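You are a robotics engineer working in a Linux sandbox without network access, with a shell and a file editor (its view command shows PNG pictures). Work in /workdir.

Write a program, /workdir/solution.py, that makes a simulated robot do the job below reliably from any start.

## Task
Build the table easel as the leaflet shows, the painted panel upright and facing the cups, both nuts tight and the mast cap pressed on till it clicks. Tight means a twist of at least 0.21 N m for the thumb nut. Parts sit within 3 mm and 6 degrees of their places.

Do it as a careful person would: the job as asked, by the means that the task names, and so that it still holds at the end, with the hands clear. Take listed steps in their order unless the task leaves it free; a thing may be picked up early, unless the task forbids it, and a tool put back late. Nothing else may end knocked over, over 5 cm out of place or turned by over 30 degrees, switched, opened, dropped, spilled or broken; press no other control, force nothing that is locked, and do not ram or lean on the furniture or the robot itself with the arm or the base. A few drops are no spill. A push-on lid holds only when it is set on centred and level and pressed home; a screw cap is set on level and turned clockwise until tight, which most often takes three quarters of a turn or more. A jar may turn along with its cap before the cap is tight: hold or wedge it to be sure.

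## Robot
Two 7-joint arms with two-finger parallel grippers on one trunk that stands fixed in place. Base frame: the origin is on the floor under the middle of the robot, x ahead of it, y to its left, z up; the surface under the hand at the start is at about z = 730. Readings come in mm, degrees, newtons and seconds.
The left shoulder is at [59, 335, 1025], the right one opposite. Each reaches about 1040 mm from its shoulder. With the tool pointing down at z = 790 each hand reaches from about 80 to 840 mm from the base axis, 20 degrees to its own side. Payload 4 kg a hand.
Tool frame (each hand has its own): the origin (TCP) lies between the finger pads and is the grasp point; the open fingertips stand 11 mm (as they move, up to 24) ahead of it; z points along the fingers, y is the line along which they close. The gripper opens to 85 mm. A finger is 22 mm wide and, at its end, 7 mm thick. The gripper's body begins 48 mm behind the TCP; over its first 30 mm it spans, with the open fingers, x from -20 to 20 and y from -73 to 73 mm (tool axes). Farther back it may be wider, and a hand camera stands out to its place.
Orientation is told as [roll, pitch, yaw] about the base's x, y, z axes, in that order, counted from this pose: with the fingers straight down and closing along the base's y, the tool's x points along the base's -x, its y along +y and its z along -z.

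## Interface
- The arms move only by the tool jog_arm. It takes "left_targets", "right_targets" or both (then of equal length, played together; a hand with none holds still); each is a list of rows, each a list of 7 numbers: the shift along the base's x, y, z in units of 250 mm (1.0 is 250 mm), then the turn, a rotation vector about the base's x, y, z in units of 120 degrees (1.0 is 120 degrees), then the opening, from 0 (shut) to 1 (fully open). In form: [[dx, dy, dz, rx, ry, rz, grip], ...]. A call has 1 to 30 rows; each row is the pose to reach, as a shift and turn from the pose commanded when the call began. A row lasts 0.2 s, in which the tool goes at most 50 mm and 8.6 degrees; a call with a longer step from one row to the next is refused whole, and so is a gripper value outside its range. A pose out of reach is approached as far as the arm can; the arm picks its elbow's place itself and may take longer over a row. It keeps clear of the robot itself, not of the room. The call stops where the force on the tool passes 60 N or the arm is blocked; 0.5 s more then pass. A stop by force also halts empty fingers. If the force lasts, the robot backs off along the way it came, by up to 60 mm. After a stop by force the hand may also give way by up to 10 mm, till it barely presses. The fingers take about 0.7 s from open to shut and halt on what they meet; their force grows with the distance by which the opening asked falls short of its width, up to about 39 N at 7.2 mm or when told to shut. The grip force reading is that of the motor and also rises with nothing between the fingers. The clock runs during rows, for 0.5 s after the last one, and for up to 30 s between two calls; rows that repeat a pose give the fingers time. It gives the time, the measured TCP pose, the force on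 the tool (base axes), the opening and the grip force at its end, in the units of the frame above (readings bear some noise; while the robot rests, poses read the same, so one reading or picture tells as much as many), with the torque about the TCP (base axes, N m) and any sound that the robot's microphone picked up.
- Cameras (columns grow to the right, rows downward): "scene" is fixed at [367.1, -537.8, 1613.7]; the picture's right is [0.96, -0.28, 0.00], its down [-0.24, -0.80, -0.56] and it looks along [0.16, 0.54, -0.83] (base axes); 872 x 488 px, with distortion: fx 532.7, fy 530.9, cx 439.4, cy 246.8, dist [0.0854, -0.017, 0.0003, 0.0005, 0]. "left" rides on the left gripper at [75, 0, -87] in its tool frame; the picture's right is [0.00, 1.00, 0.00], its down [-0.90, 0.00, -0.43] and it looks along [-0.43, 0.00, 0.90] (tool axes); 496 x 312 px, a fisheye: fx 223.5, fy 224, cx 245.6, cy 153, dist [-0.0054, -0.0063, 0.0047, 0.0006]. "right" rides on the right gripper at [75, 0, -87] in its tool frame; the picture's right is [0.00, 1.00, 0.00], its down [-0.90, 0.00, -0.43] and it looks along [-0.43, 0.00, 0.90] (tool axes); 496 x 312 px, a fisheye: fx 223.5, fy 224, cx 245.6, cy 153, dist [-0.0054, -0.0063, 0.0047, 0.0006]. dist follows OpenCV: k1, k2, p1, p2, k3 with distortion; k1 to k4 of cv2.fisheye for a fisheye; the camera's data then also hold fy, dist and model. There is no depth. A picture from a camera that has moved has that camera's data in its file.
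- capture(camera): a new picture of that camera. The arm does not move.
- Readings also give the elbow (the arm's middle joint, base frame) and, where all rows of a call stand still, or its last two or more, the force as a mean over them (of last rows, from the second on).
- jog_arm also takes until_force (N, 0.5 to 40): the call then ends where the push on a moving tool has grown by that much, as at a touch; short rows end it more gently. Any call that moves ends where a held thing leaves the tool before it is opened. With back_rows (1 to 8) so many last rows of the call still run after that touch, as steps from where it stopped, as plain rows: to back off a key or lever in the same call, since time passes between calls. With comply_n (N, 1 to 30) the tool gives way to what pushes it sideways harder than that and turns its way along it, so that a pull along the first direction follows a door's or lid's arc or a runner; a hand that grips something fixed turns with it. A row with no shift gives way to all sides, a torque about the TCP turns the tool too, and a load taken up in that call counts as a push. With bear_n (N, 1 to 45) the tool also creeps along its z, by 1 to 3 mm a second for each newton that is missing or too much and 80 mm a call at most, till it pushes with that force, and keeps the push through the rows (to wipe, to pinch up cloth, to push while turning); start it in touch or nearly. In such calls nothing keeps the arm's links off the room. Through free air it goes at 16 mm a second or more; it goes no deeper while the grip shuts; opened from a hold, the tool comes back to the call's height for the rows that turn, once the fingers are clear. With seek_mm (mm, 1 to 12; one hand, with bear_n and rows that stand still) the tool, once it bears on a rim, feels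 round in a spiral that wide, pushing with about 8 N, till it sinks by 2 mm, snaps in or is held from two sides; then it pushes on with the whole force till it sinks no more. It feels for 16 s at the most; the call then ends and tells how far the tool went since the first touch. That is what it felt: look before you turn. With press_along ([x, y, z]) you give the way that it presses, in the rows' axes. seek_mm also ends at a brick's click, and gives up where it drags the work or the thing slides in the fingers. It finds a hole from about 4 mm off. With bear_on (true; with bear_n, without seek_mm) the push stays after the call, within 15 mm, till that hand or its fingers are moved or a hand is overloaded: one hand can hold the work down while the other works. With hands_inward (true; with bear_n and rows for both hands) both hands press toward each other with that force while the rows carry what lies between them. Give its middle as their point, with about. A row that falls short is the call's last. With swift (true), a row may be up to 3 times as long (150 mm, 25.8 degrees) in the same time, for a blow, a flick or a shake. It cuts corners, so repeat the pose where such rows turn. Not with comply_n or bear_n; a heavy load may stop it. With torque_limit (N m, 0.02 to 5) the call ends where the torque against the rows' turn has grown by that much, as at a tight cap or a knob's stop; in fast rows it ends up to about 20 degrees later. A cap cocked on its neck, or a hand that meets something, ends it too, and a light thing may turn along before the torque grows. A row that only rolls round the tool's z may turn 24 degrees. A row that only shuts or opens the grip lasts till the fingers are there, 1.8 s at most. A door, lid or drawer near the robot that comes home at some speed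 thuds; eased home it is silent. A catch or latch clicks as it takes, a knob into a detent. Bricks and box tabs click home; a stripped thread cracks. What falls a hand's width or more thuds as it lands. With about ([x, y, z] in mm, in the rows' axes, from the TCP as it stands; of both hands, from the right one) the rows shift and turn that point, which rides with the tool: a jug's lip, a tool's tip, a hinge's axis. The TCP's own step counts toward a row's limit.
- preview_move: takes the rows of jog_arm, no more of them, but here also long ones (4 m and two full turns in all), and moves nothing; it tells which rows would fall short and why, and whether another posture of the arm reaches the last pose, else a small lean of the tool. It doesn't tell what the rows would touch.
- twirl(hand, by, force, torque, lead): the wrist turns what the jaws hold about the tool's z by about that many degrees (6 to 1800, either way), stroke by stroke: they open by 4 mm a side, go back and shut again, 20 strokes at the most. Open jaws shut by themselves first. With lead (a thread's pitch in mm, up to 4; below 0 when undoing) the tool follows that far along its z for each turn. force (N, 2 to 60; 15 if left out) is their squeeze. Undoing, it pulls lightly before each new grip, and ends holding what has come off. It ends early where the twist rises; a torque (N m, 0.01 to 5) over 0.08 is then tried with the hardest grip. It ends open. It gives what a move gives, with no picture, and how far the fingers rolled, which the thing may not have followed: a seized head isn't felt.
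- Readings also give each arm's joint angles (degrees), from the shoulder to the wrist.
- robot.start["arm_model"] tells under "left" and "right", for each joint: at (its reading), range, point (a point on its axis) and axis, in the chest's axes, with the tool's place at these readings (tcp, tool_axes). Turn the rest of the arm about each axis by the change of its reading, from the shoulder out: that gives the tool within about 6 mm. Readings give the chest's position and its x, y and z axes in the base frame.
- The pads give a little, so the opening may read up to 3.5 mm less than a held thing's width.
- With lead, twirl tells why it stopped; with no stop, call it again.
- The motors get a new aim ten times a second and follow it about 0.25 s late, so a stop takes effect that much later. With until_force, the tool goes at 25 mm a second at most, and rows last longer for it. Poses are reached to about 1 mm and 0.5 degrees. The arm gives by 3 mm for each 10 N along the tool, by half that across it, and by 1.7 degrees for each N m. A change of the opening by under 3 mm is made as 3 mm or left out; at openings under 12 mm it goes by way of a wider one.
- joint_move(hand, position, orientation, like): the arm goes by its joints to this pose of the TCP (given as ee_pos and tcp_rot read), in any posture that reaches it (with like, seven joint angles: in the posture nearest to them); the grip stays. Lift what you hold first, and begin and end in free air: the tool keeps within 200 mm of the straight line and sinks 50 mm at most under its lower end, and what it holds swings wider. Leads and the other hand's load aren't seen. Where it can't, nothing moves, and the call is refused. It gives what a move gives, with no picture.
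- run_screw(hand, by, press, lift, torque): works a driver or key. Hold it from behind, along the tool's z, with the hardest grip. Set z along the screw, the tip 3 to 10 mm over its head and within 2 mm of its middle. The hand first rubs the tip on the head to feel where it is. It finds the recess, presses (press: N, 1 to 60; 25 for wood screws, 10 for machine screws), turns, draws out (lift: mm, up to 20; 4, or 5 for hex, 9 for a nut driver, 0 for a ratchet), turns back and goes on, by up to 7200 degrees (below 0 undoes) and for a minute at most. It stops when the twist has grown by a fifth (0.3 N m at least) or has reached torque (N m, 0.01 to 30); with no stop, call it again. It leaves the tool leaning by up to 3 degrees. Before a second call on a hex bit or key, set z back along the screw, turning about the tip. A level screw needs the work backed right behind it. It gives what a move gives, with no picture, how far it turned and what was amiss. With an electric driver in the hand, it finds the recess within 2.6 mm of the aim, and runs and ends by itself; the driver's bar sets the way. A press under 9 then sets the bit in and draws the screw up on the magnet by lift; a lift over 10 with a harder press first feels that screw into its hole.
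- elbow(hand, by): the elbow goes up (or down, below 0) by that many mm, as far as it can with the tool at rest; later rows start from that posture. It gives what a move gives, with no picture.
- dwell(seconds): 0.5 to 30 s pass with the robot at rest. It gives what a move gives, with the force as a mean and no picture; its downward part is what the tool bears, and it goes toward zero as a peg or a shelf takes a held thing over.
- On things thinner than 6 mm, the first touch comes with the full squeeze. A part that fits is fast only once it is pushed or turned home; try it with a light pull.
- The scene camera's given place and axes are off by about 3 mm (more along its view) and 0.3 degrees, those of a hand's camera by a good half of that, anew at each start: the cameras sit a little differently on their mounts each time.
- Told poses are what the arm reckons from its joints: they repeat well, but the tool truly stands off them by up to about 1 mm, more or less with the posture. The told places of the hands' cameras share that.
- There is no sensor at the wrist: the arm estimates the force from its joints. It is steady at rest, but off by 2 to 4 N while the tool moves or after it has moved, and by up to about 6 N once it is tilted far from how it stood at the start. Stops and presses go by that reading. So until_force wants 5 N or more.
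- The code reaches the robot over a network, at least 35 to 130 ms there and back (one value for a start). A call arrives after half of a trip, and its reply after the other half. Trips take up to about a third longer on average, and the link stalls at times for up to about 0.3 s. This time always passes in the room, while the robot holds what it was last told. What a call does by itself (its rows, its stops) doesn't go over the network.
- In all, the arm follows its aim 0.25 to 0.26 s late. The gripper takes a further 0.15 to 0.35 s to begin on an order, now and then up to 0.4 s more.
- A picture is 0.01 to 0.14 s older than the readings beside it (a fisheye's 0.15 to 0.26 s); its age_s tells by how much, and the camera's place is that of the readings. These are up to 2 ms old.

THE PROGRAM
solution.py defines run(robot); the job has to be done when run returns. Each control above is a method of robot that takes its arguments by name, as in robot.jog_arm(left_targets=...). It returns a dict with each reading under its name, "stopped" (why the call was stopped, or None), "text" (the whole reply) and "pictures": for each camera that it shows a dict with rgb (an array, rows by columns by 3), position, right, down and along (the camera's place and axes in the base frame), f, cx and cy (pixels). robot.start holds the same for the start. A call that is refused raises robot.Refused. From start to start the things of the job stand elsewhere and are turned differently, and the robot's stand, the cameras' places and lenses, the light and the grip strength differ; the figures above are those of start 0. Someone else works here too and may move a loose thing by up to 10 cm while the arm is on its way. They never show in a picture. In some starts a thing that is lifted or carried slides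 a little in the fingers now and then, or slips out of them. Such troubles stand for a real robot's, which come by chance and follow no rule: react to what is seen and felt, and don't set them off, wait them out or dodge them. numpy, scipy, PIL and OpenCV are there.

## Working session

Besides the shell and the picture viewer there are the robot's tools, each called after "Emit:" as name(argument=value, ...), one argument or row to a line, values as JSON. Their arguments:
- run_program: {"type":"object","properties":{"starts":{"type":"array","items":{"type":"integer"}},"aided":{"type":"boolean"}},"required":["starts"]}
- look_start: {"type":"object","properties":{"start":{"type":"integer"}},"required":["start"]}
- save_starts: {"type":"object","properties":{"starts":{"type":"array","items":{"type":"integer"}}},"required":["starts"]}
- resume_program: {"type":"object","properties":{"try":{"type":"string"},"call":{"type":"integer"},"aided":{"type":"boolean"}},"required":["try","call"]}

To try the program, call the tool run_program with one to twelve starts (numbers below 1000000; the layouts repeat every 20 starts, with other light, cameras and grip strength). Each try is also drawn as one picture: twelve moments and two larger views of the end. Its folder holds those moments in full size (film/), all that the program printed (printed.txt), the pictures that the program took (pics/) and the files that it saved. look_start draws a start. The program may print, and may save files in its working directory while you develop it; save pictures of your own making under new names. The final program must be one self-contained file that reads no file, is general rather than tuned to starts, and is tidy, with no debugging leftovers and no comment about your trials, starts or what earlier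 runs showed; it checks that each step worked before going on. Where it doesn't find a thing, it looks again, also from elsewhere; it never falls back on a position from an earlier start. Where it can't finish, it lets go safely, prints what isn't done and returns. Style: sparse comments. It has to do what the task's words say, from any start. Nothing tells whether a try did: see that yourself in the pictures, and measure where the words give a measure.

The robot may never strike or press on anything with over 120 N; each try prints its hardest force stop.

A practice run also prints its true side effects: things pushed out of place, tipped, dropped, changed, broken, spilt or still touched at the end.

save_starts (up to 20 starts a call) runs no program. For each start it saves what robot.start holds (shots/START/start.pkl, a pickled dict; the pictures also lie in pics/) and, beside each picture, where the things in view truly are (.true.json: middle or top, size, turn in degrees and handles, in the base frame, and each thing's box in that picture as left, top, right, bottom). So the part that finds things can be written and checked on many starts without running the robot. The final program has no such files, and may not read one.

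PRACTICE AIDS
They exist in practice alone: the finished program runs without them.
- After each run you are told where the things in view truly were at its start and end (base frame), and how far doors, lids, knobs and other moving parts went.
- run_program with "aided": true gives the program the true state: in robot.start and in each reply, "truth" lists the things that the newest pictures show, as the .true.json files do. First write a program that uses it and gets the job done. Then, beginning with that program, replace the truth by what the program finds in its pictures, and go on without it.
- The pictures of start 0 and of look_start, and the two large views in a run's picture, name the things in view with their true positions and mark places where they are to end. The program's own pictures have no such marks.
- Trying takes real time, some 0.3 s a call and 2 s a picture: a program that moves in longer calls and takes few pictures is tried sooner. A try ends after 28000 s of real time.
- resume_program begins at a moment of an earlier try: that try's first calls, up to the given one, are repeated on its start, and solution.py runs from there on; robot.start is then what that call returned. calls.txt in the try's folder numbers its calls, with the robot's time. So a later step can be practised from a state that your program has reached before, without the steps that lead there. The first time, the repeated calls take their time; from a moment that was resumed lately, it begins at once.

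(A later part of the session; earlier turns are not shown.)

```bash
cd /workdir && cat src/a_geom.py src/b_shape.py src/c_parts.py
```

```text
"""Builds the table easel with two arms and their hand cameras. Units: mm, degrees, newtons."""
import functools
import itertools

import cv2
import numpy as np
from scipy.spatial.transform import Rotation

cv2.setNumThreads(1)

X, Y, Z = np.eye(3)
DOWN = np.diag([-1., 1., -1.])
TABLE, MAT = 730., 742.


LOG = open('log.txt', 'w', buffering=1)  # dev
def log(*a): print(*a, file=LOG)  # dev
np.set_printoptions(precision=2, suppress=True, linewidth=250, legacy='1.25')  # dev
class Failed(Exception):
    pass


# ---------------------------------------------------------------- rigid motions

def norm(v):
    return np.sqrt(np.sum(np.square(v), axis=-1))


def unit(v):
    v = np.asarray(v, float)
    return v / (norm(v)[..., None] + 1e-12)


def cross(a, b):
    return a[..., [1, 2, 0]] * b[..., [2, 0, 1]] - a[..., [2, 0, 1]] * b[..., [1, 2, 0]]


def rot(vector):
    return cv2.Rodrigues(np.radians(np.asarray(vector, float)))[0]


def rotvec(R):
    return Rotation.from_matrix(R).as_rotvec(degrees=True)


def angle(a, b):
    return np.degrees(np.arccos(np.clip(unit(a) @ unit(b), -1, 1)))


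def swing(a, b):
    """The shortest turn that takes direction a to direction b."""
    axis = cross(unit(a), unit(b))
    if norm(axis) < 1e-6:
        axis = cross(unit(a), X if abs(unit(a)[0]) < .9 else Y)
    return rot(unit(axis) * angle(a, b))


def pose(p=(0, 0, 0), R=np.eye(3)):
    T = np.eye(4)
    T[:3, :3], T[:3, 3] = R, p
    return T


def inv(T):
    return pose(-T[:3, :3].T @ T[:3, 3], T[:3, :3].T)


def place(T, points):
    return np.asarray(points, float) @ T[:3, :3].T + T[:3, 3]


def shifted(T, d):
    return pose(T[:3, 3] + d, T[:3, :3])


def turned(T, vector, about=None):
    R = rot(vector)
    about = T[:3, 3] if about is None else about
    return pose(about + R @ (T[:3, 3] - about), R @ T[:3, :3])


def gap(A, B):
    """Distance and angle between two poses."""
    cosine = (np.sum(A[:3, :3] * B[:3, :3]) - 1) / 2
    return norm(A[:3, 3] - B[:3, 3]), np.degrees(np.arccos(np.clip(cosine, -1, 1)))


def grid(xs, ys, step, z):
    x, y = np.meshgrid(np.arange(*xs, step), np.arange(*ys, step), indexing='ij')
    return np.stack([x, y, np.full(x.shape, z)], -1)


def between(A, B, mm=48., degrees=8.2):
    """Evenly spaced poses after A up to B."""
    d, r = B[:3, 3] - A[:3, 3], rotvec(B[:3, :3] @ A[:3, :3].T)
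    n = int(max(1, np.ceil(norm(d) / mm), np.ceil(norm(r) / degrees)))
    return [pose(A[:3, 3] + d * i / n, rot(r * i / n) @ A[:3, :3]) for i in range(1, n + 1)]


# ---------------------------------------------------------------- solids and shapes

def box(x, y, z, T=np.eye(4)):
    """A block from three ranges; a single number stands for plus and minus it."""
    lo, hi = np.array([(-a, a) if np.isscalar(a) else a for a in (x, y, z)], float).T
    return T @ pose((lo + hi) / 2), (hi - lo) / 2, False


def rod(radius, start, end, at=(0, 0, 0), axis=Z):
    middle = np.array(at, float) + axis * (start + end) / 2
    return pose(middle, swing(Z, axis)), np.array([radius, radius, (end - start) / 2]), True


class Solids:
    """Blocks and rods, for distances and lines of sight."""

    def __init__(self, T, half, is_round):
        self.T = np.reshape(T, (-1, 4, 4))
        self.half = np.reshape(half, (-1, 3))
        self.round = np.array(is_round, bool)

    @staticmethod
    def of(items):
        return Solids(*[[item[k] for item in items] for k in range(3)])

    @staticmethod
    def join(groups):
        groups = [Solids.of([])] + list(groups)
        return Solids(*[np.concatenate([getattr(g, k) for g in groups]) for k in ('T', 'half', 'round')])

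    def __len__(self):
        return len(self.round)

    def __getitem__(self, chosen):
        return Solids(self.T[chosen], self.half[chosen], self.round[chosen])

    def moved(self, T):
        return Solids(T @ self.T, self.half, self.round)

    def local(self, points):
        R, t = self.T[:, :3, :3], self.T[:, :3, 3]
        flat = points @ R.transpose(1, 2, 0).reshape(3, -1) - np.einsum('mi,mij->jm', t, R).ravel()
        return flat.reshape(len(points), 3, len(self)).transpose(1, 0, 2)

    def distance(self, points):
        """Signed distance of each point (rows) from each solid (columns)."""
        x, y, z = np.abs(self.local(points))
        a = np.where(self.round, np.sqrt(x * x + y * y), x) - self.half[:, 0]
        b = np.where(self.round, -1e3, y - self.half[:, 1])
        c = z - self.half[:, 2]
        outside = np.sqrt(np.maximum(a, 0) ** 2 + np.maximum(b, 0) ** 2 + np.maximum(c, 0) ** 2)
        return outside + np.minimum(np.maximum(np.maximum(a, b), c), 0)

    def spans(self, eye, points):
        """Where the lines from the eye (0) to the points (1) enter and leave each solid."""
        o = self.local(eye[None])
        d = self.local(points) - o + 1e-9
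        h = self.half.T[:, None]
        a, b = (-h - o) / d, (h - o) / d
        enter, leave = np.minimum(a, b).max(0), np.maximum(a, b).min(0)
        k = self.round
        if k.any():
            (ox, oy), (dx, dy) = o[:2, :, k], d[:2, :, k]
            square = dx * dx + dy * dy
            middle = -(ox * dx + oy * dy) / square
            width = np.sqrt(np.maximum(middle ** 2 - (ox * ox + oy * oy - self.half[k, 0] ** 2) / square, 0))
            enter[:, k], leave[:, k] = np.maximum(enter[:, k], middle - width), np.minimum(leave[:, k], middle + width)
        return np.maximum(enter, 0), np.minimum(leave, 1)


def ticks(half, step):
    n = max(1, int(round(2 * half / step)))
    return ((np.arange(n) + .5) / n * 2 - 1) * half


def circle(n):
    a = (np.arange(n) + .5) * 2 * np.pi / n
    return np.stack([np.cos(a), np.sin(a), 0 * a], 1)


def edges_of(item, step):
    """For each edge: rows of a point and the normals of the two faces that meet there."""
    T, h, is_round = item
    if is_round:
        edges = [[(r * h[0] + Z * side * h[2], r, Z * side) for r in circle(max(10, int(6.3 * h[0] / step)))] for side in (-1, 1)]
    else:
        edges = [[((a * i + b * j) * h + c * t, a * i, b * j) for t in ticks(h @ c, min(step * max(1, h @ c / 50), h @ c * .7))]
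                 for (a, b, c), i, j in itertools.product(((X, Y, Z), (Y, Z, X), (Z, X, Y)), (-1, 1), (-1, 1))]
    return [np.array(rows) @ T[:3, :3].T + np.outer(X, T[:3, 3]) for rows in edges]


def faces_of(item, step):
    """Rows of a point on the surface and its normal."""
    T, h, is_round = item
    rows = []
    if is_round:
        rows += [(r * h[0] + Z * t, r) for r in circle(max(6, int(6.3 * h[0] / step))) for t in ticks(h[2], step)]
        for radius in ticks(h[0] / 2, step * .7) + h[0] / 2:
            rows += [(r * radius + Z * h[2] * s, Z * s) for r in circle(max(3, int(6.3 * radius / step))) for s in (-1, 1)]
    else:
        for (a, b, c), s in itertools.product(((X, Y, Z), (Y, Z, X), (Z, X, Y)), (-1, 1)):
            rows += [(a * u + b * v + c * h * s, c * s) for u in ticks(h @ a, step) for v in ticks(h @ b, step)]
    rows = np.array(rows) @ T[:3, :3].T
    rows[:, 0] += T[:3, 3]
    return rows


class Shape:
    """A rigid part: solids less cuts, perhaps with a dome (height of its centre, radius) or printed edges.

    Its real edges are rounded off or lie off by about `rough` mm.
    """

    def __init__(self, colour, solids, cuts=(), dome=None, prints=(), step=3., rough=.15):
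        self.colour, self.dome, self.step, self.rough = colour, dome, step, rough
        self.solids, self.cuts = Solids.of(solids), Solids.of(cuts)
        edges = [edge for item in [*solids, *cuts] for edge in edges_of(item, step)]
        numbers, edges = np.repeat(np.arange(len(edges)), [len(edge) for edge in edges]), np.concatenate(edges)
        p, a, b = edges.transpose(1, 0, 2)
        signs = np.array([(-1, -1), (-1, 1), (1, -1), (1, 1)])
        filled = np.stack([self.holds(p + .1 * (i * a + j * b)) for i, j in signs], 1)
        corner = signs[filled.argmax(1)]
        edges[:, 1:] *= -corner[..., None]
        keep = filled.sum(1) == 1
        if dome:
            keep &= p[:, 2] < dome[0] / 2
        self.edges, self.numbers, self.prints = edges[keep], numbers[keep], np.reshape(prints, (-1, 3, 3))
        area = np.sum(self.solids.half * np.roll(self.solids.half, 1, 1)) * 8
        faces = np.concatenate([faces_of(item, max(3., np.sqrt(area / 250))) for item in solids])
        self.faces = faces[self.holds(faces[:, 0] - .1 * faces[:, 1]) & ~self.holds(faces[:, 0] + .1 * faces[:, 1])]
        self.hull = np.concatenate([edge[:, 0] for item in solids for edge in edges_of(item, 3.)])
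        if dome:
            n = unit(np.vstack([circle(12) + Z * k for k in (0, .6, 2)]))
            self.faces = np.concatenate([self.faces, np.stack([n * dome[1] + Z * dome[0], n], 1)])
            self.hull = np.vstack([self.hull, n * dome[1] + Z * dome[0], Z * sum(dome)])
        self.bulk = Solids.of([rod(dome[1], 0, sum(dome) - 1)]) if dome else self.solids
        self.middle = (self.hull.min(0) + self.hull.max(0)) / 2
        self.radius = norm(self.hull - self.middle).max()

    def holds(self, points):
        return (self.solids.distance(points) < 0).any(1) & ~(self.cuts.distance(points) < 0).any(1)

    def hides(self, eye, points):
        enter, leave = self.solids.spans(eye, points)
        length = np.maximum(leave - enter, 0)
        if len(self.cuts):
            a, b = self.cuts.spans(eye, points)
            length -= np.maximum(np.minimum(leave[..., None], b[:, None]) - np.maximum(enter[..., None], a[:, None]), 0).sum(2)
        hidden = length.max(1) * norm(points - eye) > .6
        if self.dome:
            to, sight = Z * self.dome[0] - eye, unit(points - eye)
            hidden |= (norm(cross(sight, to)) < self.dome[1] - .5) & (norm(points - eye) > sight @ to)
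        return hidden

    def outline(self, eye):
        """Visible edge points, the directions across the edges as the eye sees them, which are rims, and the edges' numbers."""
        p, a, b = self.edges.transpose(1, 0, 2)
        sight = unit(eye - p)
        fa, fb = np.sum(a * sight, 1), np.sum(b * sight, 1)
        keep = (np.maximum(fa, fb) > .15) & (fa * fa + fb * fb > .1)
        points, across = [p[keep]], [unit(a * fb[:, None] - b * fa[:, None])[keep] * np.sign(fb - fa)[keep, None]]
        rims, numbers = np.minimum(fa, fb)[keep] < 0, self.numbers[keep]
        p, a, b = self.prints.transpose(1, 0, 2)
        sight = unit(eye - p)
        keep = np.sum(a * sight, 1) > .15
        points.append(p[keep])
        across.append(unit(cross(sight, cross(a, b)))[keep])
        rods = self.solids[self.solids.round]
        for T, h in zip(rods.T, rods.half):
            e = place(inv(T), eye)
            if np.hypot(*e[:2]) > max(1.5 * h[0], .3 * abs(e[2])):
                for s in (-1, 1):
                    phi = np.arctan2(e[1], e[0]) + s * np.arccos(h[0] / np.hypot(*e[:2]))
                    n, t = np.array([np.cos(phi), np.sin(phi), 0]), ticks(h[2], self.step)
                    points.append(place(T, n * h[0] + np.outer(t, Z)))
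                    across.append(np.tile(T[:3, :3] @ n, (len(t), 1)))
        if self.dome:
            n = circle(24) @ swing(Z, eye - Z * self.dome[0]).T
            n = n[n[:, 2] > -.35]
            points.append(n * self.dome[1] + Z * self.dome[0])
            across.append(n)
        numbers = np.concatenate([numbers] + [np.full(len(p), self.numbers.max() + k) for k, p in enumerate(points) if k])
        points, across = np.concatenate(points), np.concatenate(across)
        rims = np.r_[rims, np.ones(len(points) - len(rims), bool)]
        seen = ~self.hides(eye, points + across * .3 * rims[:, None])
        return points[seen], across[seen], rims[seen], numbers[seen]


# ---------------------------------------------------------------- the kit

POST = 90.
SIDES = (-1, 1)

WHEEL = circle(48)[:, [2, 0, 1]]

SHAPES = {
    'base': Shape('wood', [box((-110, 40), 120, (-26, 0))],
                  [box(7.3, (s * POST - 7.3, s * POST + 7.3), (-21, 0)) for s in SIDES]
                  + [rod(20, -5, 0, (-80, s * 36, 0)) for s in SIDES]),
    'upright': Shape('wood', [box(7, 7, (-20, 0)), box(10, 10, (0, 146)), rod(3.5, 146, 184)],
                     [rod(4.3, -10, 10, (0, 0, 32), X)]),
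    'peg': Shape('brown', [rod(7.8, -13.7, -.3), rod(4, -.3, 29.3)], step=2., rough=.5),
    'ledge': Shape('wood', [box((-32, 18), 114, (0, 20)), box((-32, -24), 64, (20, 30))],
                   [box((-24, -19), 64, (10, 20))]
                   + [box(10.5, (s * POST - 10.5, s * POST + 10.5), (0, 20)) for s in SIDES]
                   + [box((-32, -10.5), (s * POST - 8.6, s * POST + 8.6), (0, 4)) for s in SIDES]),
    'rail': Shape('wood', [box(13, 110, (0, 22))],
                  [box(4.5, 8, (0, 22)), rod(4.3, -13, -4.5, (0, 0, 11), X), rod(4.3, 4.5, 13, (0, 0, 11), X)]
                  + [rod(4.5, 0, 22, (0, s * POST, 0)) for s in SIDES]),
    'washer': Shape('slate', [rod(11, 0, 4)], [rod(4.5, 0, 4)], step=2., rough=.25),
    'nut': Shape('brass', [rod(7, 0, 4), rod(13.8, 4, 14)], [rod(3.9, 0, 14)], step=2., rough=.3),
    'mast': Shape('wood', [box(4.2, 7.7, (-21, 0)), box(7, 11, (0, 56)), rod(4, 56, 65)],
                  [rod(4.3, -4.2, 4.2, (0, 0, -11), X)], step=2.),
    'panel': Shape('white', [box(2, 60, (0, 150))], prints=[(n * r + [-2, 0, 75], -X, n) for r in (32, 50) for n in WHEEL]),
    'clamp': Shape('wood', [box((-38, 14), 20, (0, 12)), box((-38, -30), 20, (-11, 0))], [box(7.5, 11.5, (0, 12))], step=2.),
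    'cap': Shape('brown', [rod(10.4, 0, 11.3)], [rod(4.2, 0, 8)], dome=(11.3, 10.6), step=2., rough=.4),
    'cup': Shape('white', [rod(19, 0, 34)], [rod(16, 3, 34)], rough=.25),
    'block': Shape('wood', [box(15, 13, (0, 10.5))], step=2.),
    'mat': Shape('grey', [box(165, 430, (-12, 0))], step=2.),
    'leaflet': Shape('white', [box(1, 222, (0, 295))]),
    'bar': Shape('wood', [box(18, 4, (0, 8))]),
    'cradle': Shape('wood', [box(4, 7.5, (0, 11))]),
    'feet': Shape('wood', [box((x - 4, x + 4), (y - 6, y + 6), (0, 24)) for x in (-7, 7) for y in (-50, 50)]),
}


def rolled(first, axis, angles):
    return [rot(axis * a) @ first for a in angles]


LEVEL, LYING = np.eye(3), rot(Y * 90)
# How each kind may lie (apart from its heading): as a rule, and after a fall. Then the headings that look alike.
RESTS = {
    'mat': ([LEVEL], [], 180),
    'base': ([LEVEL], [], 360),
    'leaflet': ([rot(Y * 30)], [], 360),
    'panel': ([rot(Y * -3)], [LYING], 360),
    'upright': ([LYING], [rot(X * 90) @ LYING], 360),
    'mast': ([LYING], [rot(X * 90) @ LYING], 360),
    'peg': ([LYING], [LEVEL], 360),
    'ledge': (rolled(LEVEL, Y, (0, 15, -15)), rolled(LEVEL, Y, (90, 180, 270)), 360),
    'rail': (rolled(LEVEL, Y, (0, 35, 90, -35)), [], 180),
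    'clamp': (rolled(LEVEL, Y, (0, 15)), rolled(LEVEL, X, (90, 180, 270)) + rolled(LEVEL, Y, (90, 270)), 360),
    'block': ([LEVEL], [], 180),
    'washer': ([LEVEL], [], 360),
    'nut': (rolled(LEVEL, Y, (0, 45, 90)), rolled(LEVEL, Y, (160, 180)), 360),
    'cap': (rolled(LEVEL, Y, (0, 35, 100)), rolled(LEVEL, Y, (180,)), 360),
    'cup': (rolled(LEVEL, Y, (0, 25, 80)), rolled(LEVEL, Y, (180,)), 360),
}
ROUND = ('peg', 'washer', 'nut', 'cap', 'cup')
KIT = {'panel': 1, 'ledge': 1, 'upright': 2, 'rail': 1, 'mast': 1, 'clamp': 1, 'peg': 3, 'cap': 1, 'nut': 2, 'washer': 2, 'cup': 2}
```

```bash
cd /workdir && cat src/d_view.py
```

```text
# ---------------------------------------------------------------- the gripper

EYE = np.array([75., 0, -87])


def tip(width):
    """How far the fingertips stand ahead of the tool's origin."""
    return 24.5 - 57 * (1 - np.sqrt(1 - ((width / 2 - 5) / 57) ** 2))


def fingers(width):
    w, t = width / 2, tip(width)
    items = [box(20, 42, (-100, -48))]
    for s in SIDES:
        mirror = pose(R=rot(Z * (90 - 90 * s)))
        items += [box(11, (w, w + 7), (t - 37.5, t), mirror), box(7, (w + 7, w + 13), (t - 45, t - 7), mirror),
                  box(14, (w + 5, w + 31), (t - 62, t - 38), mirror), box(20, (10, w + 12), (-80, t - 42), mirror),
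                  box(14, (w + 10, max(66, w + 33)), (-90, t - 50), mirror)]
    return Solids.of(items)


def finger_marks(width):
    """Points on the open fingertips' outlines, and the directions across them."""
    y, t, rows = width / 2 - .5, tip(width) - 1.25, []
    for s in SIDES:
        rows += [((9.6, s * (y + u), t), Y) for u in (2, 4, 6)]
        rows += [((u, s * y, t), X) for u in np.linspace(-7.7, 7.7, 6)]
        rows += [((-9.6, s * y, t - u), Z) for u in np.linspace(3, 28, 6)]
        rows += [((9.6, s * (y + 8.05), t - u), Z) for u in (1.5, 3.75, 6)]
    points, along = np.array(rows).transpose(1, 0, 2)
    return points, unit(cross(points - EYE, along))


# ---------------------------------------------------------------- pictures

def ramp(value, low, high):
    return np.clip((value - low) / (high - low), 0, 1)


# Likeness from brightness, warmth and redness, all measured against the mat's grey.
COLOURS = {
    'grey': lambda light, warm, red: ramp(np.abs(warm), .25, .12) * ramp(np.abs(light + .1), .7, .45),
    'slate': lambda light, warm, red: ramp(np.abs(warm), .3, .15) * ramp(light, .1, -.2) * ramp(light, -1.5, -1.1),
    'white': lambda light, warm, red: ramp(np.abs(warm), .38, .22) * (.6 * ramp(light, -1.2, -.8) + .4 * ramp(light, .05, .3)),
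    'wood': lambda light, warm, red: ramp(warm, .15, .3) * (.5 + .5 * ramp(red, .28, .36)) * ramp(red, .6, .5) * ramp(red, .08, .16),
    'brown': lambda light, warm, red: ramp(warm, .12, .28) * ramp(red, .4, .5) * ramp(light, .1, -.15),
    'brass': lambda light, warm, red: ramp(warm, .5, .75) * ramp(red, .38, .3),
    'paint': lambda light, warm, red: np.maximum(ramp(warm, -.2, -.5), ramp(red, -.8, -2.)),
}


class View:
    """A hand camera's picture. The mount is its correction, which all its pictures share."""

    def __init__(self, picture, tool, width, mount):
        self.rgb = np.ascontiguousarray(picture['rgb'])
        self.focal = np.array([picture['f'], picture['fy']])
        self.centre = np.array([picture['cx'], picture['cy']])
        self.bend = picture['dist']
        u, _, vt = np.linalg.svd(np.array([picture[k] for k in ('right', 'down', 'along')], float).T)
        self.told = pose(picture['position'], u @ vt)
        self.tool, self.width, self.mount = tool, width, mount
        self.fingers = fingers(width).moved(tool)
        mix = np.array([[.33, .8, .6], [.33, 0, -1.2], [.33, -.8, .6]], np.float32)
        self.image = self.rgb.astype(np.float32) @ mix
        self.grey = self.mat_colour()

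    @property
    def T(self):
        return self.told @ self.mount.error

    def project(self, points):
        T = self.T
        p = (points - T[:3, 3]) @ T[:3, :3]
        r = np.sqrt(p[..., 0] ** 2 + p[..., 1] ** 2) + 1e-9
        t = np.arctan2(r, p[..., 2])
        s, k = np.minimum(t * t, 2.), self.bend
        scale = t * (1 + s * (k[0] + s * (k[1] + s * (k[2] + s * k[3])))) / r
        return p[..., :2] * scale[..., None] * self.focal + self.centre

    def shows(self, uv, margin=4):
        h, w = self.rgb.shape[:2]
        return ((norm(uv - self.centre) < w / 2 - 14 - margin) & (uv[..., 1] > margin) & (uv[..., 1] < h - 1 - margin))

    def sample(self, image, uv):
        uv = uv.astype(np.float32)
        return cv2.remap(image, uv if uv.ndim == 3 else uv[None], None, cv2.INTER_LINEAR, borderMode=cv2.BORDER_REPLICATE)

    def mat_colour(self):
        points = self.mount.patch
        uv = self.project(points)
        uv = uv[self.shows(uv) & self.clear(points, ())]
        if len(uv) > 30:
            colours = np.log(self.sample(self.rgb, uv)[0] + 8.)
            colours = colours[colours[:, 1] > np.log(50)]
            warmth = colours[:, 0] - colours[:, 2]
            usual = np.quantile(warmth, .2) if self.mount.grey is None else self.mount.grey[0] - self.mount.grey[2]
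            colours = colours[np.abs(warmth - usual) < .1]
            if len(colours) > 30:
                self.mount.grey = np.median(colours, 0)
        return self.mount.grey

    def likeness(self, colours, uv):
        rgb = self.sample(self.rgb, uv).reshape(*uv.shape[:-1], 3)
        r, g, b = np.moveaxis(np.log(rgb + np.float32(8)) - self.grey.astype(np.float32), -1, 0)
        warm, red = r - b, (r - g) / np.maximum(r - b, .1)
        glare = {'wood': ((rgb[..., 0] > 243) & (warm > .08)) * np.float32(.8),
                 'brass': (rgb[..., 1] > 235) * (.3 + .7 * ramp(warm, .3, .6))}
        return [np.maximum(COLOURS[k](g, warm, red), glare.get(k, 0)) for k in colours]

    def clear(self, points, others):
        """Which points neither the fingers nor other things hide."""
        eye = self.T[:3, 3]
        enter, leave = self.fingers.spans(eye, points)
        free = (leave - enter).max(1, initial=0) < .004
        if len(points):
            sight = unit(points - eye)
            for thing in others:
                to = thing.middle - eye
                near = (norm(cross(sight, to)) < thing.shape.radius) & free
                if near.any():
                    back = inv(thing.T)
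                    free[near] = ~thing.shape.hides(place(back, eye), place(back, points[near] - sight[near] * 1.5))
        return free

    def edges(self, points, across, reach):
        """Offsets (px) along `across` to the nearest strong edges, their strengths, and px per mm."""
        uv = self.project(points)
        step = (self.project(points + across * .25) - uv) * 4
        scale = norm(step)
        n = step / (scale[:, None] + 1e-9)
        offsets = np.arange(-reach - 1.5, reach + 1.6, .5)
        line = uv[:, None] + n[:, None] * offsets[:, None]
        beside = (n[:, ::-1] * [1, -1])[:, None]
        profile = sum(self.sample(self.image, line + beside * k) for k in (-1, 0, 1)) / 3
        slope = norm(profile[:, 4:] - profile[:, :-4]) / 2
        a, b, c = slope[:, :-2], slope[:, 1:-1], slope[:, 2:]
        at = offsets[3:-3]
        worth = np.where((b >= a) & (b > c), np.minimum(b, 10 + b * .3) * np.exp(-.7 * (at / reach) ** 2), 0)
        k, rows = worth.argmax(1), np.arange(len(uv))
        a, b, c = a[rows, k], b[rows, k], c[rows, k]
        found = at[k] + np.clip(.25 * (a - c) / np.minimum(a - 2 * b + c, -1e-6), -.25, .25)
        return found, np.where(worth[rows, k] > 0, b, 0), scale


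class Mount:
    """What is known of one camera: how it sits, where it can expect the mat and how that looks to it."""

    def __init__(self):
        self.error, self.grey = np.eye(4), None
        self.patch = grid((380, 700), (-380, 420), 16, MAT).reshape(-1, 3)


class Thing:
    def __init__(self, kind, T):
        self.kind, self.shape, self.T = kind, SHAPES[kind], T
        self.views, self.checked, self.fallen = [], False, False

    @property
    def middle(self):
        return place(self.T, self.shape.middle)

    def outline(self, view, others=()):
        """The part of the shape's outline that the view should show, in the thing's axes."""
        outline = self.shape.outline(place(inv(self.T), view.T[:3, 3]))
        world = place(self.T, outline[0])
        keep = view.shows(view.project(world))
        keep[keep] = view.clear(world[keep], [t for t in others if t is not self])
        return [column[keep] for column in outline]


def nudged(T, delta, about):
    return shifted(turned(T, delta[3:], about), delta[:3])


def offset(T, prior, about):
    """The shift of a point (in the thing's axes) and the turn that lead from the prior to T."""
    return np.r_[place(T, about) - place(prior, about), rotvec(T[:3, :3] @ prior[:3, :3].T)]


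def leverage(arm):
    """Carries a small shift and turn over to a point that lies `arm` away."""
    lever = np.eye(6)
    lever[:3, 3:] = np.radians(cross(np.eye(3), arm)).T
    return lever


def doubt(shift, turn, R=np.eye(3), pivot=np.zeros(3)):
    """Information matrix from standard deviations along and about the axes R, at a pivot beside a thing's middle."""
    link = np.kron(np.eye(2), R.T) @ leverage(pivot)
    return link.T @ np.diag(np.r_[np.broadcast_to(shift, 3), np.broadcast_to(turn, 3)] ** -2.) @ link


def weighted(view, points, across, numbers, about, reach, step, rough):
    """Normal equations for the shift and turn that bring points onto the picture's edges. Each edge may be off as a whole."""
    found, strength, scale = view.edges(points, across, reach)
    weight = ramp(strength, 2.5, 10.5) / (1 + (found / (.3 * reach)) ** 2)
    weight = np.sqrt(weight * np.minimum(1, scale * step / 4)) / .5
    rows = np.hstack([across, np.radians(cross(points - about, across))]) * scale[:, None]
    rows = np.column_stack([rows, found, np.hypot(rough * scale, .2)]) * weight[:, None]
    sums = np.zeros((numbers.max(initial=0) + 1, 8))
    np.add.at(sums, numbers, rows * rows[:, 7:])
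    normal = rows.T @ rows - (sums / (sums[:, 7:] + 1)).T @ sums
    return normal[:6, :6], normal[:6, 6]


def measure(thing, view, outline, reach, about):
    points, across, _, numbers = outline
    if not len(points):
        return np.zeros((6, 6)), np.zeros(6)
    return weighted(view, place(thing.T, points), across @ thing.T[:3, :3].T, numbers, about, reach, thing.shape.step, thing.shape.rough)


def refine(thing, views, others=(), reaches=(6, 4, 3, 2, 1.5), trust=None, prior=None, riders=()):
    """Fits a thing's pose to the pictures. Its riders move with it and count as a part of it."""
    trust = doubt(10., 15.) if trust is None else trust
    prior = thing.T if prior is None else prior
    drawn = None
    for reach in reaches:
        if drawn is None or np.hypot(*gap(drawn, thing.T)) > 4:
            drawn, outlines = thing.T, [(t, v, t.outline(v, others)) for t in (thing, *riders) for v in views]
        H, g = trust.copy(), -trust @ offset(thing.T, prior, thing.shape.middle)
        for part, view, outline in outlines:
            more, pull = measure(part, view, outline, reach, thing.middle)
            H, g = H + more, g + pull
        delta, about = np.linalg.solve(H, g), thing.middle
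        for part in (thing, *riders):
            part.T = nudged(part.T, delta, about)


def calibrate(things, views, trusts, reaches=(4, 3, 2, 1.5)):
    """Fits the things' poses and the cameras' mounts together."""
    mounts = list({id(v.mount): v.mount for v in views}.values())
    priors = [t.T for t in things]
    outlines = [(i, v, t.outline(v, things)) for i, t in enumerate(things) for v in views]
    n = 6 * (len(things) + len(mounts))
    for reach in reaches:
        H, g = np.zeros((n, n)), np.zeros(n)
        known = [(t.T, p, t.shape.middle, k) for t, p, k in zip(things, priors, trusts)]
        known += [(m.error, np.eye(4), np.zeros(3), doubt(1.5, .2)) for m in mounts]
        for i, (T, prior, about, trust) in enumerate(known):
            H[6 * i:6 * i + 6, 6 * i:6 * i + 6] = trust
            g[6 * i:6 * i + 6] = -trust @ offset(T, prior, about)
        for i, view, outline in outlines:
            more, pull = measure(things[i], view, outline, reach, things[i].middle)
            link = np.hstack([np.eye(6), -leverage(things[i].middle - view.T[:3, 3]) @ np.kron(np.eye(2), view.told[:3, :3])])
            k = np.r_[6 * i + np.arange(6), 6 * (len(things) + mounts.index(view.mount)) + np.arange(6)]
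            H[np.ix_(k, k)] += link.T @ more @ link
            g[k] += link.T @ pull
        for view in views:
            if view.width > 84:
                points, across = finger_marks(view.width)
                more, pull = weighted(view, place(view.tool, points), across @ view.tool[:3, :3].T, np.arange(len(points)),
                                      view.T[:3, 3], reach + 2, 1., 0.)
                link, k = -np.kron(np.eye(2), view.told[:3, :3]), 6 * (len(things) + mounts.index(view.mount)) + np.arange(6)
                H[np.ix_(k, k)] += link.T @ more @ link
                g[k] += link.T @ pull
        delta = np.linalg.solve(H, g).reshape(-1, 6)
        for thing, d in zip(things, delta):
            thing.T = nudged(thing.T, d, thing.middle)
        for mount, d in zip(mounts, delta[len(things):]):
            mount.error = nudged(mount.error, d, mount.error[:3, 3])
```

```bash
cd /workdir && cat src/e_find.py
```

```text
# ---------------------------------------------------------------- finding things

LANDMARKS = ('mat', 'base', 'block', 'leaflet')
FLAT = doubt((8., 8., .05), (.02, .02, 8.))


def ground(points, things, ease=10.):
    """Height of the table, mat or easel base under the points."""
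    height = np.full(points.shape[:-1], TABLE if things else MAT)
    for thing in things:
        if thing.kind in ('mat', 'base'):
            local = place(inv(thing.T), points)[..., :2] - thing.shape.middle[:2]
            inside = np.min(thing.shape.solids.half[0, :2] - np.abs(local), -1)
            share = ramp(inside, -ease, ease) if thing.kind == 'mat' else ramp(inside, 0, .1)
            height = np.maximum(height, TABLE + (thing.T[2, 3] - TABLE) * share)
    return height


def spread(rows, n):
    return rows[np.unique(np.linspace(0, len(rows) - 1, n).astype(int))] if len(rows) else rows


class Chart:
    """Pictures laid onto layers at even heights over the ground, as edge directions and colours."""
    LAYER = 8.

    def __init__(self, views, xs, ys, things, cell=3.):
        self.views, self.cell, self.corner = views, cell, np.array([xs[0], ys[0]])
        self.points = grid(xs, ys, cell, 0.)
        self.points[..., 2] = ground(self.points, things)
        self.tall, self.maps = [t for t in things if t.middle[2] > MAT + 50], {}

    def sights(self, layer):
        """For each view: where the layer lies in it, and how much it counts there."""
        points = self.points + Z * layer * self.LAYER
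        coarse = cv2.resize(points, None, fx=.25, fy=.25)
        for view in self.views:
            seen = view.shows(view.project(coarse))
            seen[seen] = view.clear(coarse[seen], self.tall)
            weight = cv2.blur(seen.astype(np.float32), (3, 3)) ** 3 / norm(coarse - view.T[:3, 3]) ** 3 * 1e7
            yield view, view.project(points), cv2.resize(weight.astype(np.float32), points.shape[1::-1])

    def layer(self, layer, colour):
        if layer not in self.maps:
            total, sums = .03, dict.fromkeys([*COLOURS, 'cos', 'sin'], 0)
            for view, uv, weight in self.sights(layer):
                image = view.sample(view.image, uv)
                gx, gy = (cv2.Sobel(image, -1, *order, scale=.125) for order in ((0, 1), (1, 0)))
                xx, yy, xy = (np.einsum('ijk,ijk->ij', *pair) for pair in ((gx, gx), (gy, gy), (gx, gy)))
                share = weight / (xx + yy + 50)
                sums['cos'] += (xx - yy) * share
                sums['sin'] += 2 * xy * share
                for name, likeness in zip(COLOURS, view.likeness(COLOURS, uv)):
                    sums[name] += likeness * weight
                total += weight
            self.maps[layer] = {k: cv2.GaussianBlur(v / total, None, .8).astype(np.float16) for k, v in sums.items()}
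        return self.maps[layer][colour].astype(np.float32)

    def match(self, terms, layers):
        """The weighted sum of the maps, each taken at its offset from every cell."""
        h, w = self.points.shape[:2]
        out = np.zeros((h, w), np.float32)
        for (x, y, z), colour, weight in terms:
            key = int(round(z / self.LAYER)), colour
            if key not in layers:
                layers[key] = self.layer(*key)
            i, j = int(round(x / self.cell)), int(round(y / self.cell))
            if abs(i) < h and abs(j) < w:
                source = layers[key][max(i, 0):h + min(i, 0), max(j, 0):w + min(j, 0)]
                out[max(-i, 0):h - max(i, 0), max(-j, 0):w - max(j, 0)] += source * np.float32(weight)
        return out

    def guesses(self, kind, rest, free, count, headings=None):
        """The best places and headings for a kind that rests in the given way."""
        shape = SHAPES[kind]
        T = pose(-rest @ shape.middle * [1, 1, 0] - Z * (shape.hull @ rest[2]).min(), rest)
        if kind == 'mat':
            T = np.eye(4)
        if kind == 'washer':
            T = shifted(T, Z * 4)
        eye = place(inv(T), [-1500, 0, 2000] if kind in ('panel', 'leaflet') else Z * 3000)
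        points, across, rims, _ = shape.outline(eye)
        edges = np.stack([place(T, points), unit(across @ rest.T * [1, 1, 0])], 1)
        faces = shape.faces[(np.sum(shape.faces[:, 1] * unit(eye - shape.faces[:, 0]), 1) > .3), 0]
        inside, colour = place(T, faces[~shape.hides(eye, faces)]), shape.colour
        outside = edges[rims, 0] + edges[rims, 1] * 5
        outside = outside[~shape.hides(eye, place(inv(T), outside * [1, 1, 0]))]
        if kind == 'panel':
            inside, colour = place(T, WHEEL[WHEEL[:, 1] > WHEEL[:, 2] - .5] * 41 + [-2, 0, 75]), 'paint'
        edges, inside, outside = (spread(a[a.reshape(len(a), -1)[:, 2] < 85], n) for a, n in ((edges, 44), (inside, 20), (outside, 20)))
        if headings is None:
            alike = 1 if kind in ROUND and abs(rest[2, 2]) > .99 else RESTS[kind][2]
            headings = np.arange(0, alike, np.clip(np.degrees(2.5 * self.cell / shape.radius), 2, 30))
        best, heading, layers = np.full(free.shape, -9.), np.zeros(free.shape), {}
        for a in headings:
            R = rot(Z * a)
            terms = [(p, colour, .5 / len(inside)) for p in inside @ R.T]
            terms += [(p, colour, -.3 / len(outside)) for p in outside @ R.T]
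            for p, (x, y, _) in edges @ R.T:
                terms += [(p, 'cos', (x * x - y * y) / len(edges)), (p, 'sin', 2 * x * y / len(edges))]
            worth = self.match(terms, layers)
            heading[worth > best] = a
            best = np.maximum(best, worth)
        best[~free] = -9
        found = []
        for _ in range(count):
            at = np.unravel_index(best.argmax(), best.shape)
            if best[at] < .12 or found and best[at] < .5 * found[0][0]:
                break
            found.append((best[at], Thing(kind, pose(self.points[at], rot(Z * heading[at])) @ T)))
            best[norm(self.points - self.points[at]) < max(12, .15 * shape.radius)] = -9
        return found


def best_views(thing, views, others, count):
    def worth(view):
        points = place(thing.T, spread(thing.shape.hull, 24))
        seen = view.shows(view.project(points))
        seen[seen] = view.clear(points[seen], [t for t in others if t is not thing])
        return np.sum(seen / norm(points - view.T[:3, 3]))
    return [v for v in sorted(views, key=worth, reverse=True)[:count] if worth(v) > 0]


def support(thing, views, others):
    """The length of a thing's edges that the pictures bear out, and the length that they should show."""
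    sums = np.zeros(2)
    for view in views:
        points, across, rims, _ = thing.outline(view, others)
        if len(points):
            found, strength, scale = view.edges(place(thing.T, points), across @ thing.T[:3, :3].T, 2.5)
            weight = np.minimum(scale * thing.shape.step, 4) * np.where(rims, 1, .6)
            sums += [weight @ (ramp(strength, 2, 7) * np.exp(-(found / (.7 + .25 * scale)) ** 2)), weight.sum()]
    return sums


def tint(thing, views, others):
    """The share of a thing's visible surface that has its colour."""
    shape, sums = thing.shape, np.array([0, .5])
    for view in views:
        eye = place(inv(thing.T), view.T[:3, 3])
        faces = shape.faces[np.sum(shape.faces[:, 1] * unit(eye - shape.faces[:, 0]), 1) > .3, 0]
        faces = place(thing.T, faces[~shape.hides(eye, faces)])
        faces = faces[view.shows(view.project(faces)) & view.clear(faces, [t for t in others if t is not thing])]
        if len(faces):
            weight = (300 / norm(thing.middle - view.T[:3, 3])) ** 2
            sums += [view.likeness([shape.colour], view.project(faces))[0].sum() * weight, len(faces) * weight]
    return sums[0] / sums[1]


def merit(thing, views, others):
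    """Near 0.8 for a thing that is plainly there, under 0.4 for one that is not."""
    shown, due = support(thing, views, others)
    return shown / (due + 20) * ramp(tint(thing, views, others), .05, .35)


def update(thing, views, others, near, far, prior=None, riders=(), jumps=()):
    """Fits a thing near its expected pose, unless the pictures clearly show that it has moved. Tells whether it has."""
    group, prior = (thing, *riders), thing.T if prior is None else prior
    links = [inv(thing.T) @ t.T for t in group]

    def settle(T):
        for part, link in zip(group, links):
            part.T = T @ link

    def fit(start, reaches, trust):
        settle(start)
        refine(thing, views, others, reaches, trust, prior, riders)
        shown, due = sum(support(part, views, others) for part in group)
        miss = offset(thing.T, prior, thing.shape.middle)
        return shown - .3 * due - miss @ far @ miss, due, miss @ near @ miss, thing.T

    worth, due, surprise, T = fit(thing.T, (4, 3, 2, 1.5), near)
    better, _, _, moved = max((fit(start, (8, 6, 4, 3, 2, 1.5), far) for start in (T, *jumps)), key=lambda f: f[0])
    changed = better > worth + .08 * due + 6 or surprise > 14 and better > worth - 3
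    if changed: log('   moved', thing.kind, round(worth), round(better), round(due), round(surprise), offset(moved, prior, thing.shape.middle).round(1))  # dev
    settle(moved if changed else T)
    return changed


def overlap(thing, others):
    """The share of a thing that lies inside others or under the table."""
    points = place(thing.T, thing.shape.faces[:, 0] - thing.shape.faces[:, 1] * 1.5)
    inside = points[:, 2] < TABLE - 1
    for other in others:
        if other is not thing and norm(other.middle - thing.middle) < other.shape.radius + thing.shape.radius:
            inside |= other.shape.holds(place(inv(other.T), points))
    return inside.mean()


def variants(thing, fallen):
    """Poses that a first fit may have been taken for."""
    x, y, z = thing.T[:3, :3].T
    turns = {'ledge': [y * 15, y * -15, Z * 180], 'rail': [y * 20, y * -20, y * 90],
             'clamp': [x * 20, x * -20, y * 15, y * -15, Z * 180]}.get(thing.kind, [])
    if thing.kind in ('upright', 'mast', 'peg'):
        turns = [Z * 180]
    if thing.kind in ('nut', 'cap', 'cup'):
        axes = [Z, -Z, -z] + [n * np.sin(a) + Z * np.cos(a) for a, k in ((.5, 6), (1, 9), (1.57, 12), (2.2, 6)) for n in circle(k)]
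        turns = [rotvec(swing(z, axis)) for axis in axes if fallen or axis[2] > -.3]
    return [Thing(thing.kind, turned(thing.T, turn, thing.middle)) for turn in turns]


def trust_in(thing):
    if thing.kind == 'washer':
        return doubt(5., 2.)
    return FLAT if thing.kind in LANDMARKS else doubt(5., 15.)


def levelled(thing, things):
    """The thing lying flat on the ground, if it all but does."""
    R, hull = thing.T[:3, :3], place(thing.T, thing.shape.hull)
    floor = ground(hull, [t for t in things if t is not thing], .1)
    k = np.abs(R[2]).argmax()
    up = R[:, k] * np.sign(R[2, k])
    if thing.kind in ROUND and k != 2:
        up = unit(Z - R[:, 2] * R[2, 2])
    if angle(up, Z) > 18 or thing.kind == 'panel' or np.ptp(floor) > 1 and thing.kind != 'ledge':
        return None
    flat = Thing(thing.kind, turned(thing.T, rotvec(swing(up, Z)), thing.middle))
    sunk = floor.max() - place(flat.T, thing.shape.hull)[:, 2].min()
    flat.T = shifted(flat.T, Z * (sunk + 8 * (thing.kind == 'washer' and sunk < -4)))
    return flat if abs(flat.middle[2] - thing.middle[2]) < 3 else None


def polish(thing, views, things, fallen=False):
    """Tries other ways in which a thing may lie, and keeps the one that explains the most."""
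    others = [t for t in things if t is not thing]
    views = best_views(thing, views, others, 5)

    def worth(fit):
        shown, due = support(fit, views, others)
        return (shown - .4 * due) * (1 - 3 * overlap(fit, others))

    fits = variants(thing, fallen)
    for fit in fits:
        refine(fit, views, others, (4, 3, 2), doubt(3., 12.))
    fits = [Thing(thing.kind, thing.T)] + sorted(fits, key=worth)[-4:]
    for fit in fits:
        refine(fit, views, others, (3, 2.5, 2, 1.5, 1.5), trust_in(fit))
    best = max(fits, key=worth)
    flat = levelled(best, others)
    if flat:
        refine(flat, views, others, (3, 2, 1.5), FLAT)
    thing.T = flat.T if flat and worth(flat) > .8 * worth(best) else best.T


def landmark(chart, kind, things, headings=None):
    """The mat, the easel's base or the leaflet, or None."""
    free = chart.points[..., 2] < TABLE + 6 if kind == 'leaflet' else chart.points[..., 2] > 0
    for likely, thing in chart.guesses(kind, RESTS[kind][0][0], free, 1, headings):
        log(kind, round(likely, 2), thing.middle)  # dev
        if likely > (.45 if kind == 'leaflet' else .58):
            refine(thing, best_views(thing, chart.views, things, 6), things, (7, 6, 5, 4, 3, 2, 1.5), FLAT)
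            return thing


def search(chart, kind, count, things, fallen=False):
    """Up to `count` more things of a kind that the chart's pictures show."""
    free = np.ones(chart.points.shape[:2], bool)
    standing = Solids.join(t.shape.solids.moved(t.T) for t in things if t.kind not in ('mat', 'base'))
    for i in range(len(standing)):
        free &= standing[i:i + 1].distance(chart.points.reshape(-1, 3) + Z * 7).reshape(free.shape) > 2
    usual, odd, _ = RESTS[kind]
    guesses = [g for rest in usual + odd * fallen for g in chart.guesses(kind, rest, free, count + 3)]
    guesses = sorted(guesses, key=lambda g: -g[0])[:count * len(usual + odd * fallen) + 3]
    fits = []
    for likely, thing in guesses:
        views = best_views(thing, chart.views, things, 5)
        refine(thing, views, things, (6, 5, 4, 3, 2, 1.5), trust_in(thing))
        fits.append((likely + merit(thing, views, things) - overlap(thing, things), likely, thing))
    tried = []
    for rank, likely, thing in sorted(fits, key=lambda f: -f[0]):
        if rank < .65 or len(tried) > count + 1 or sum(worth > .65 for worth, _, _ in tried) >= count:
            break
        if all(norm(thing.middle - t.middle) > 6 or worth < .5 for worth, _, t in tried):
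            polish(thing, chart.views, things, fallen)
            tried.append((merit(thing, best_views(thing, chart.views, things, 5), things) - overlap(thing, things), likely, thing))
    found = []
    for worth, likely, thing in sorted(tried, key=lambda f: -f[0] - .5 * f[1]):
        if worth > .4 and worth + likely > 1 and len(found) < count and overlap(thing, found) < .05:
            found.append(thing)
    log(kind, *[(round(w, 2), round(k, 2), *t.middle.astype(int).tolist(), int(angle(t.T[:3, 2], Z)), t in found) for w, k, t in tried])  # dev
    return found
```

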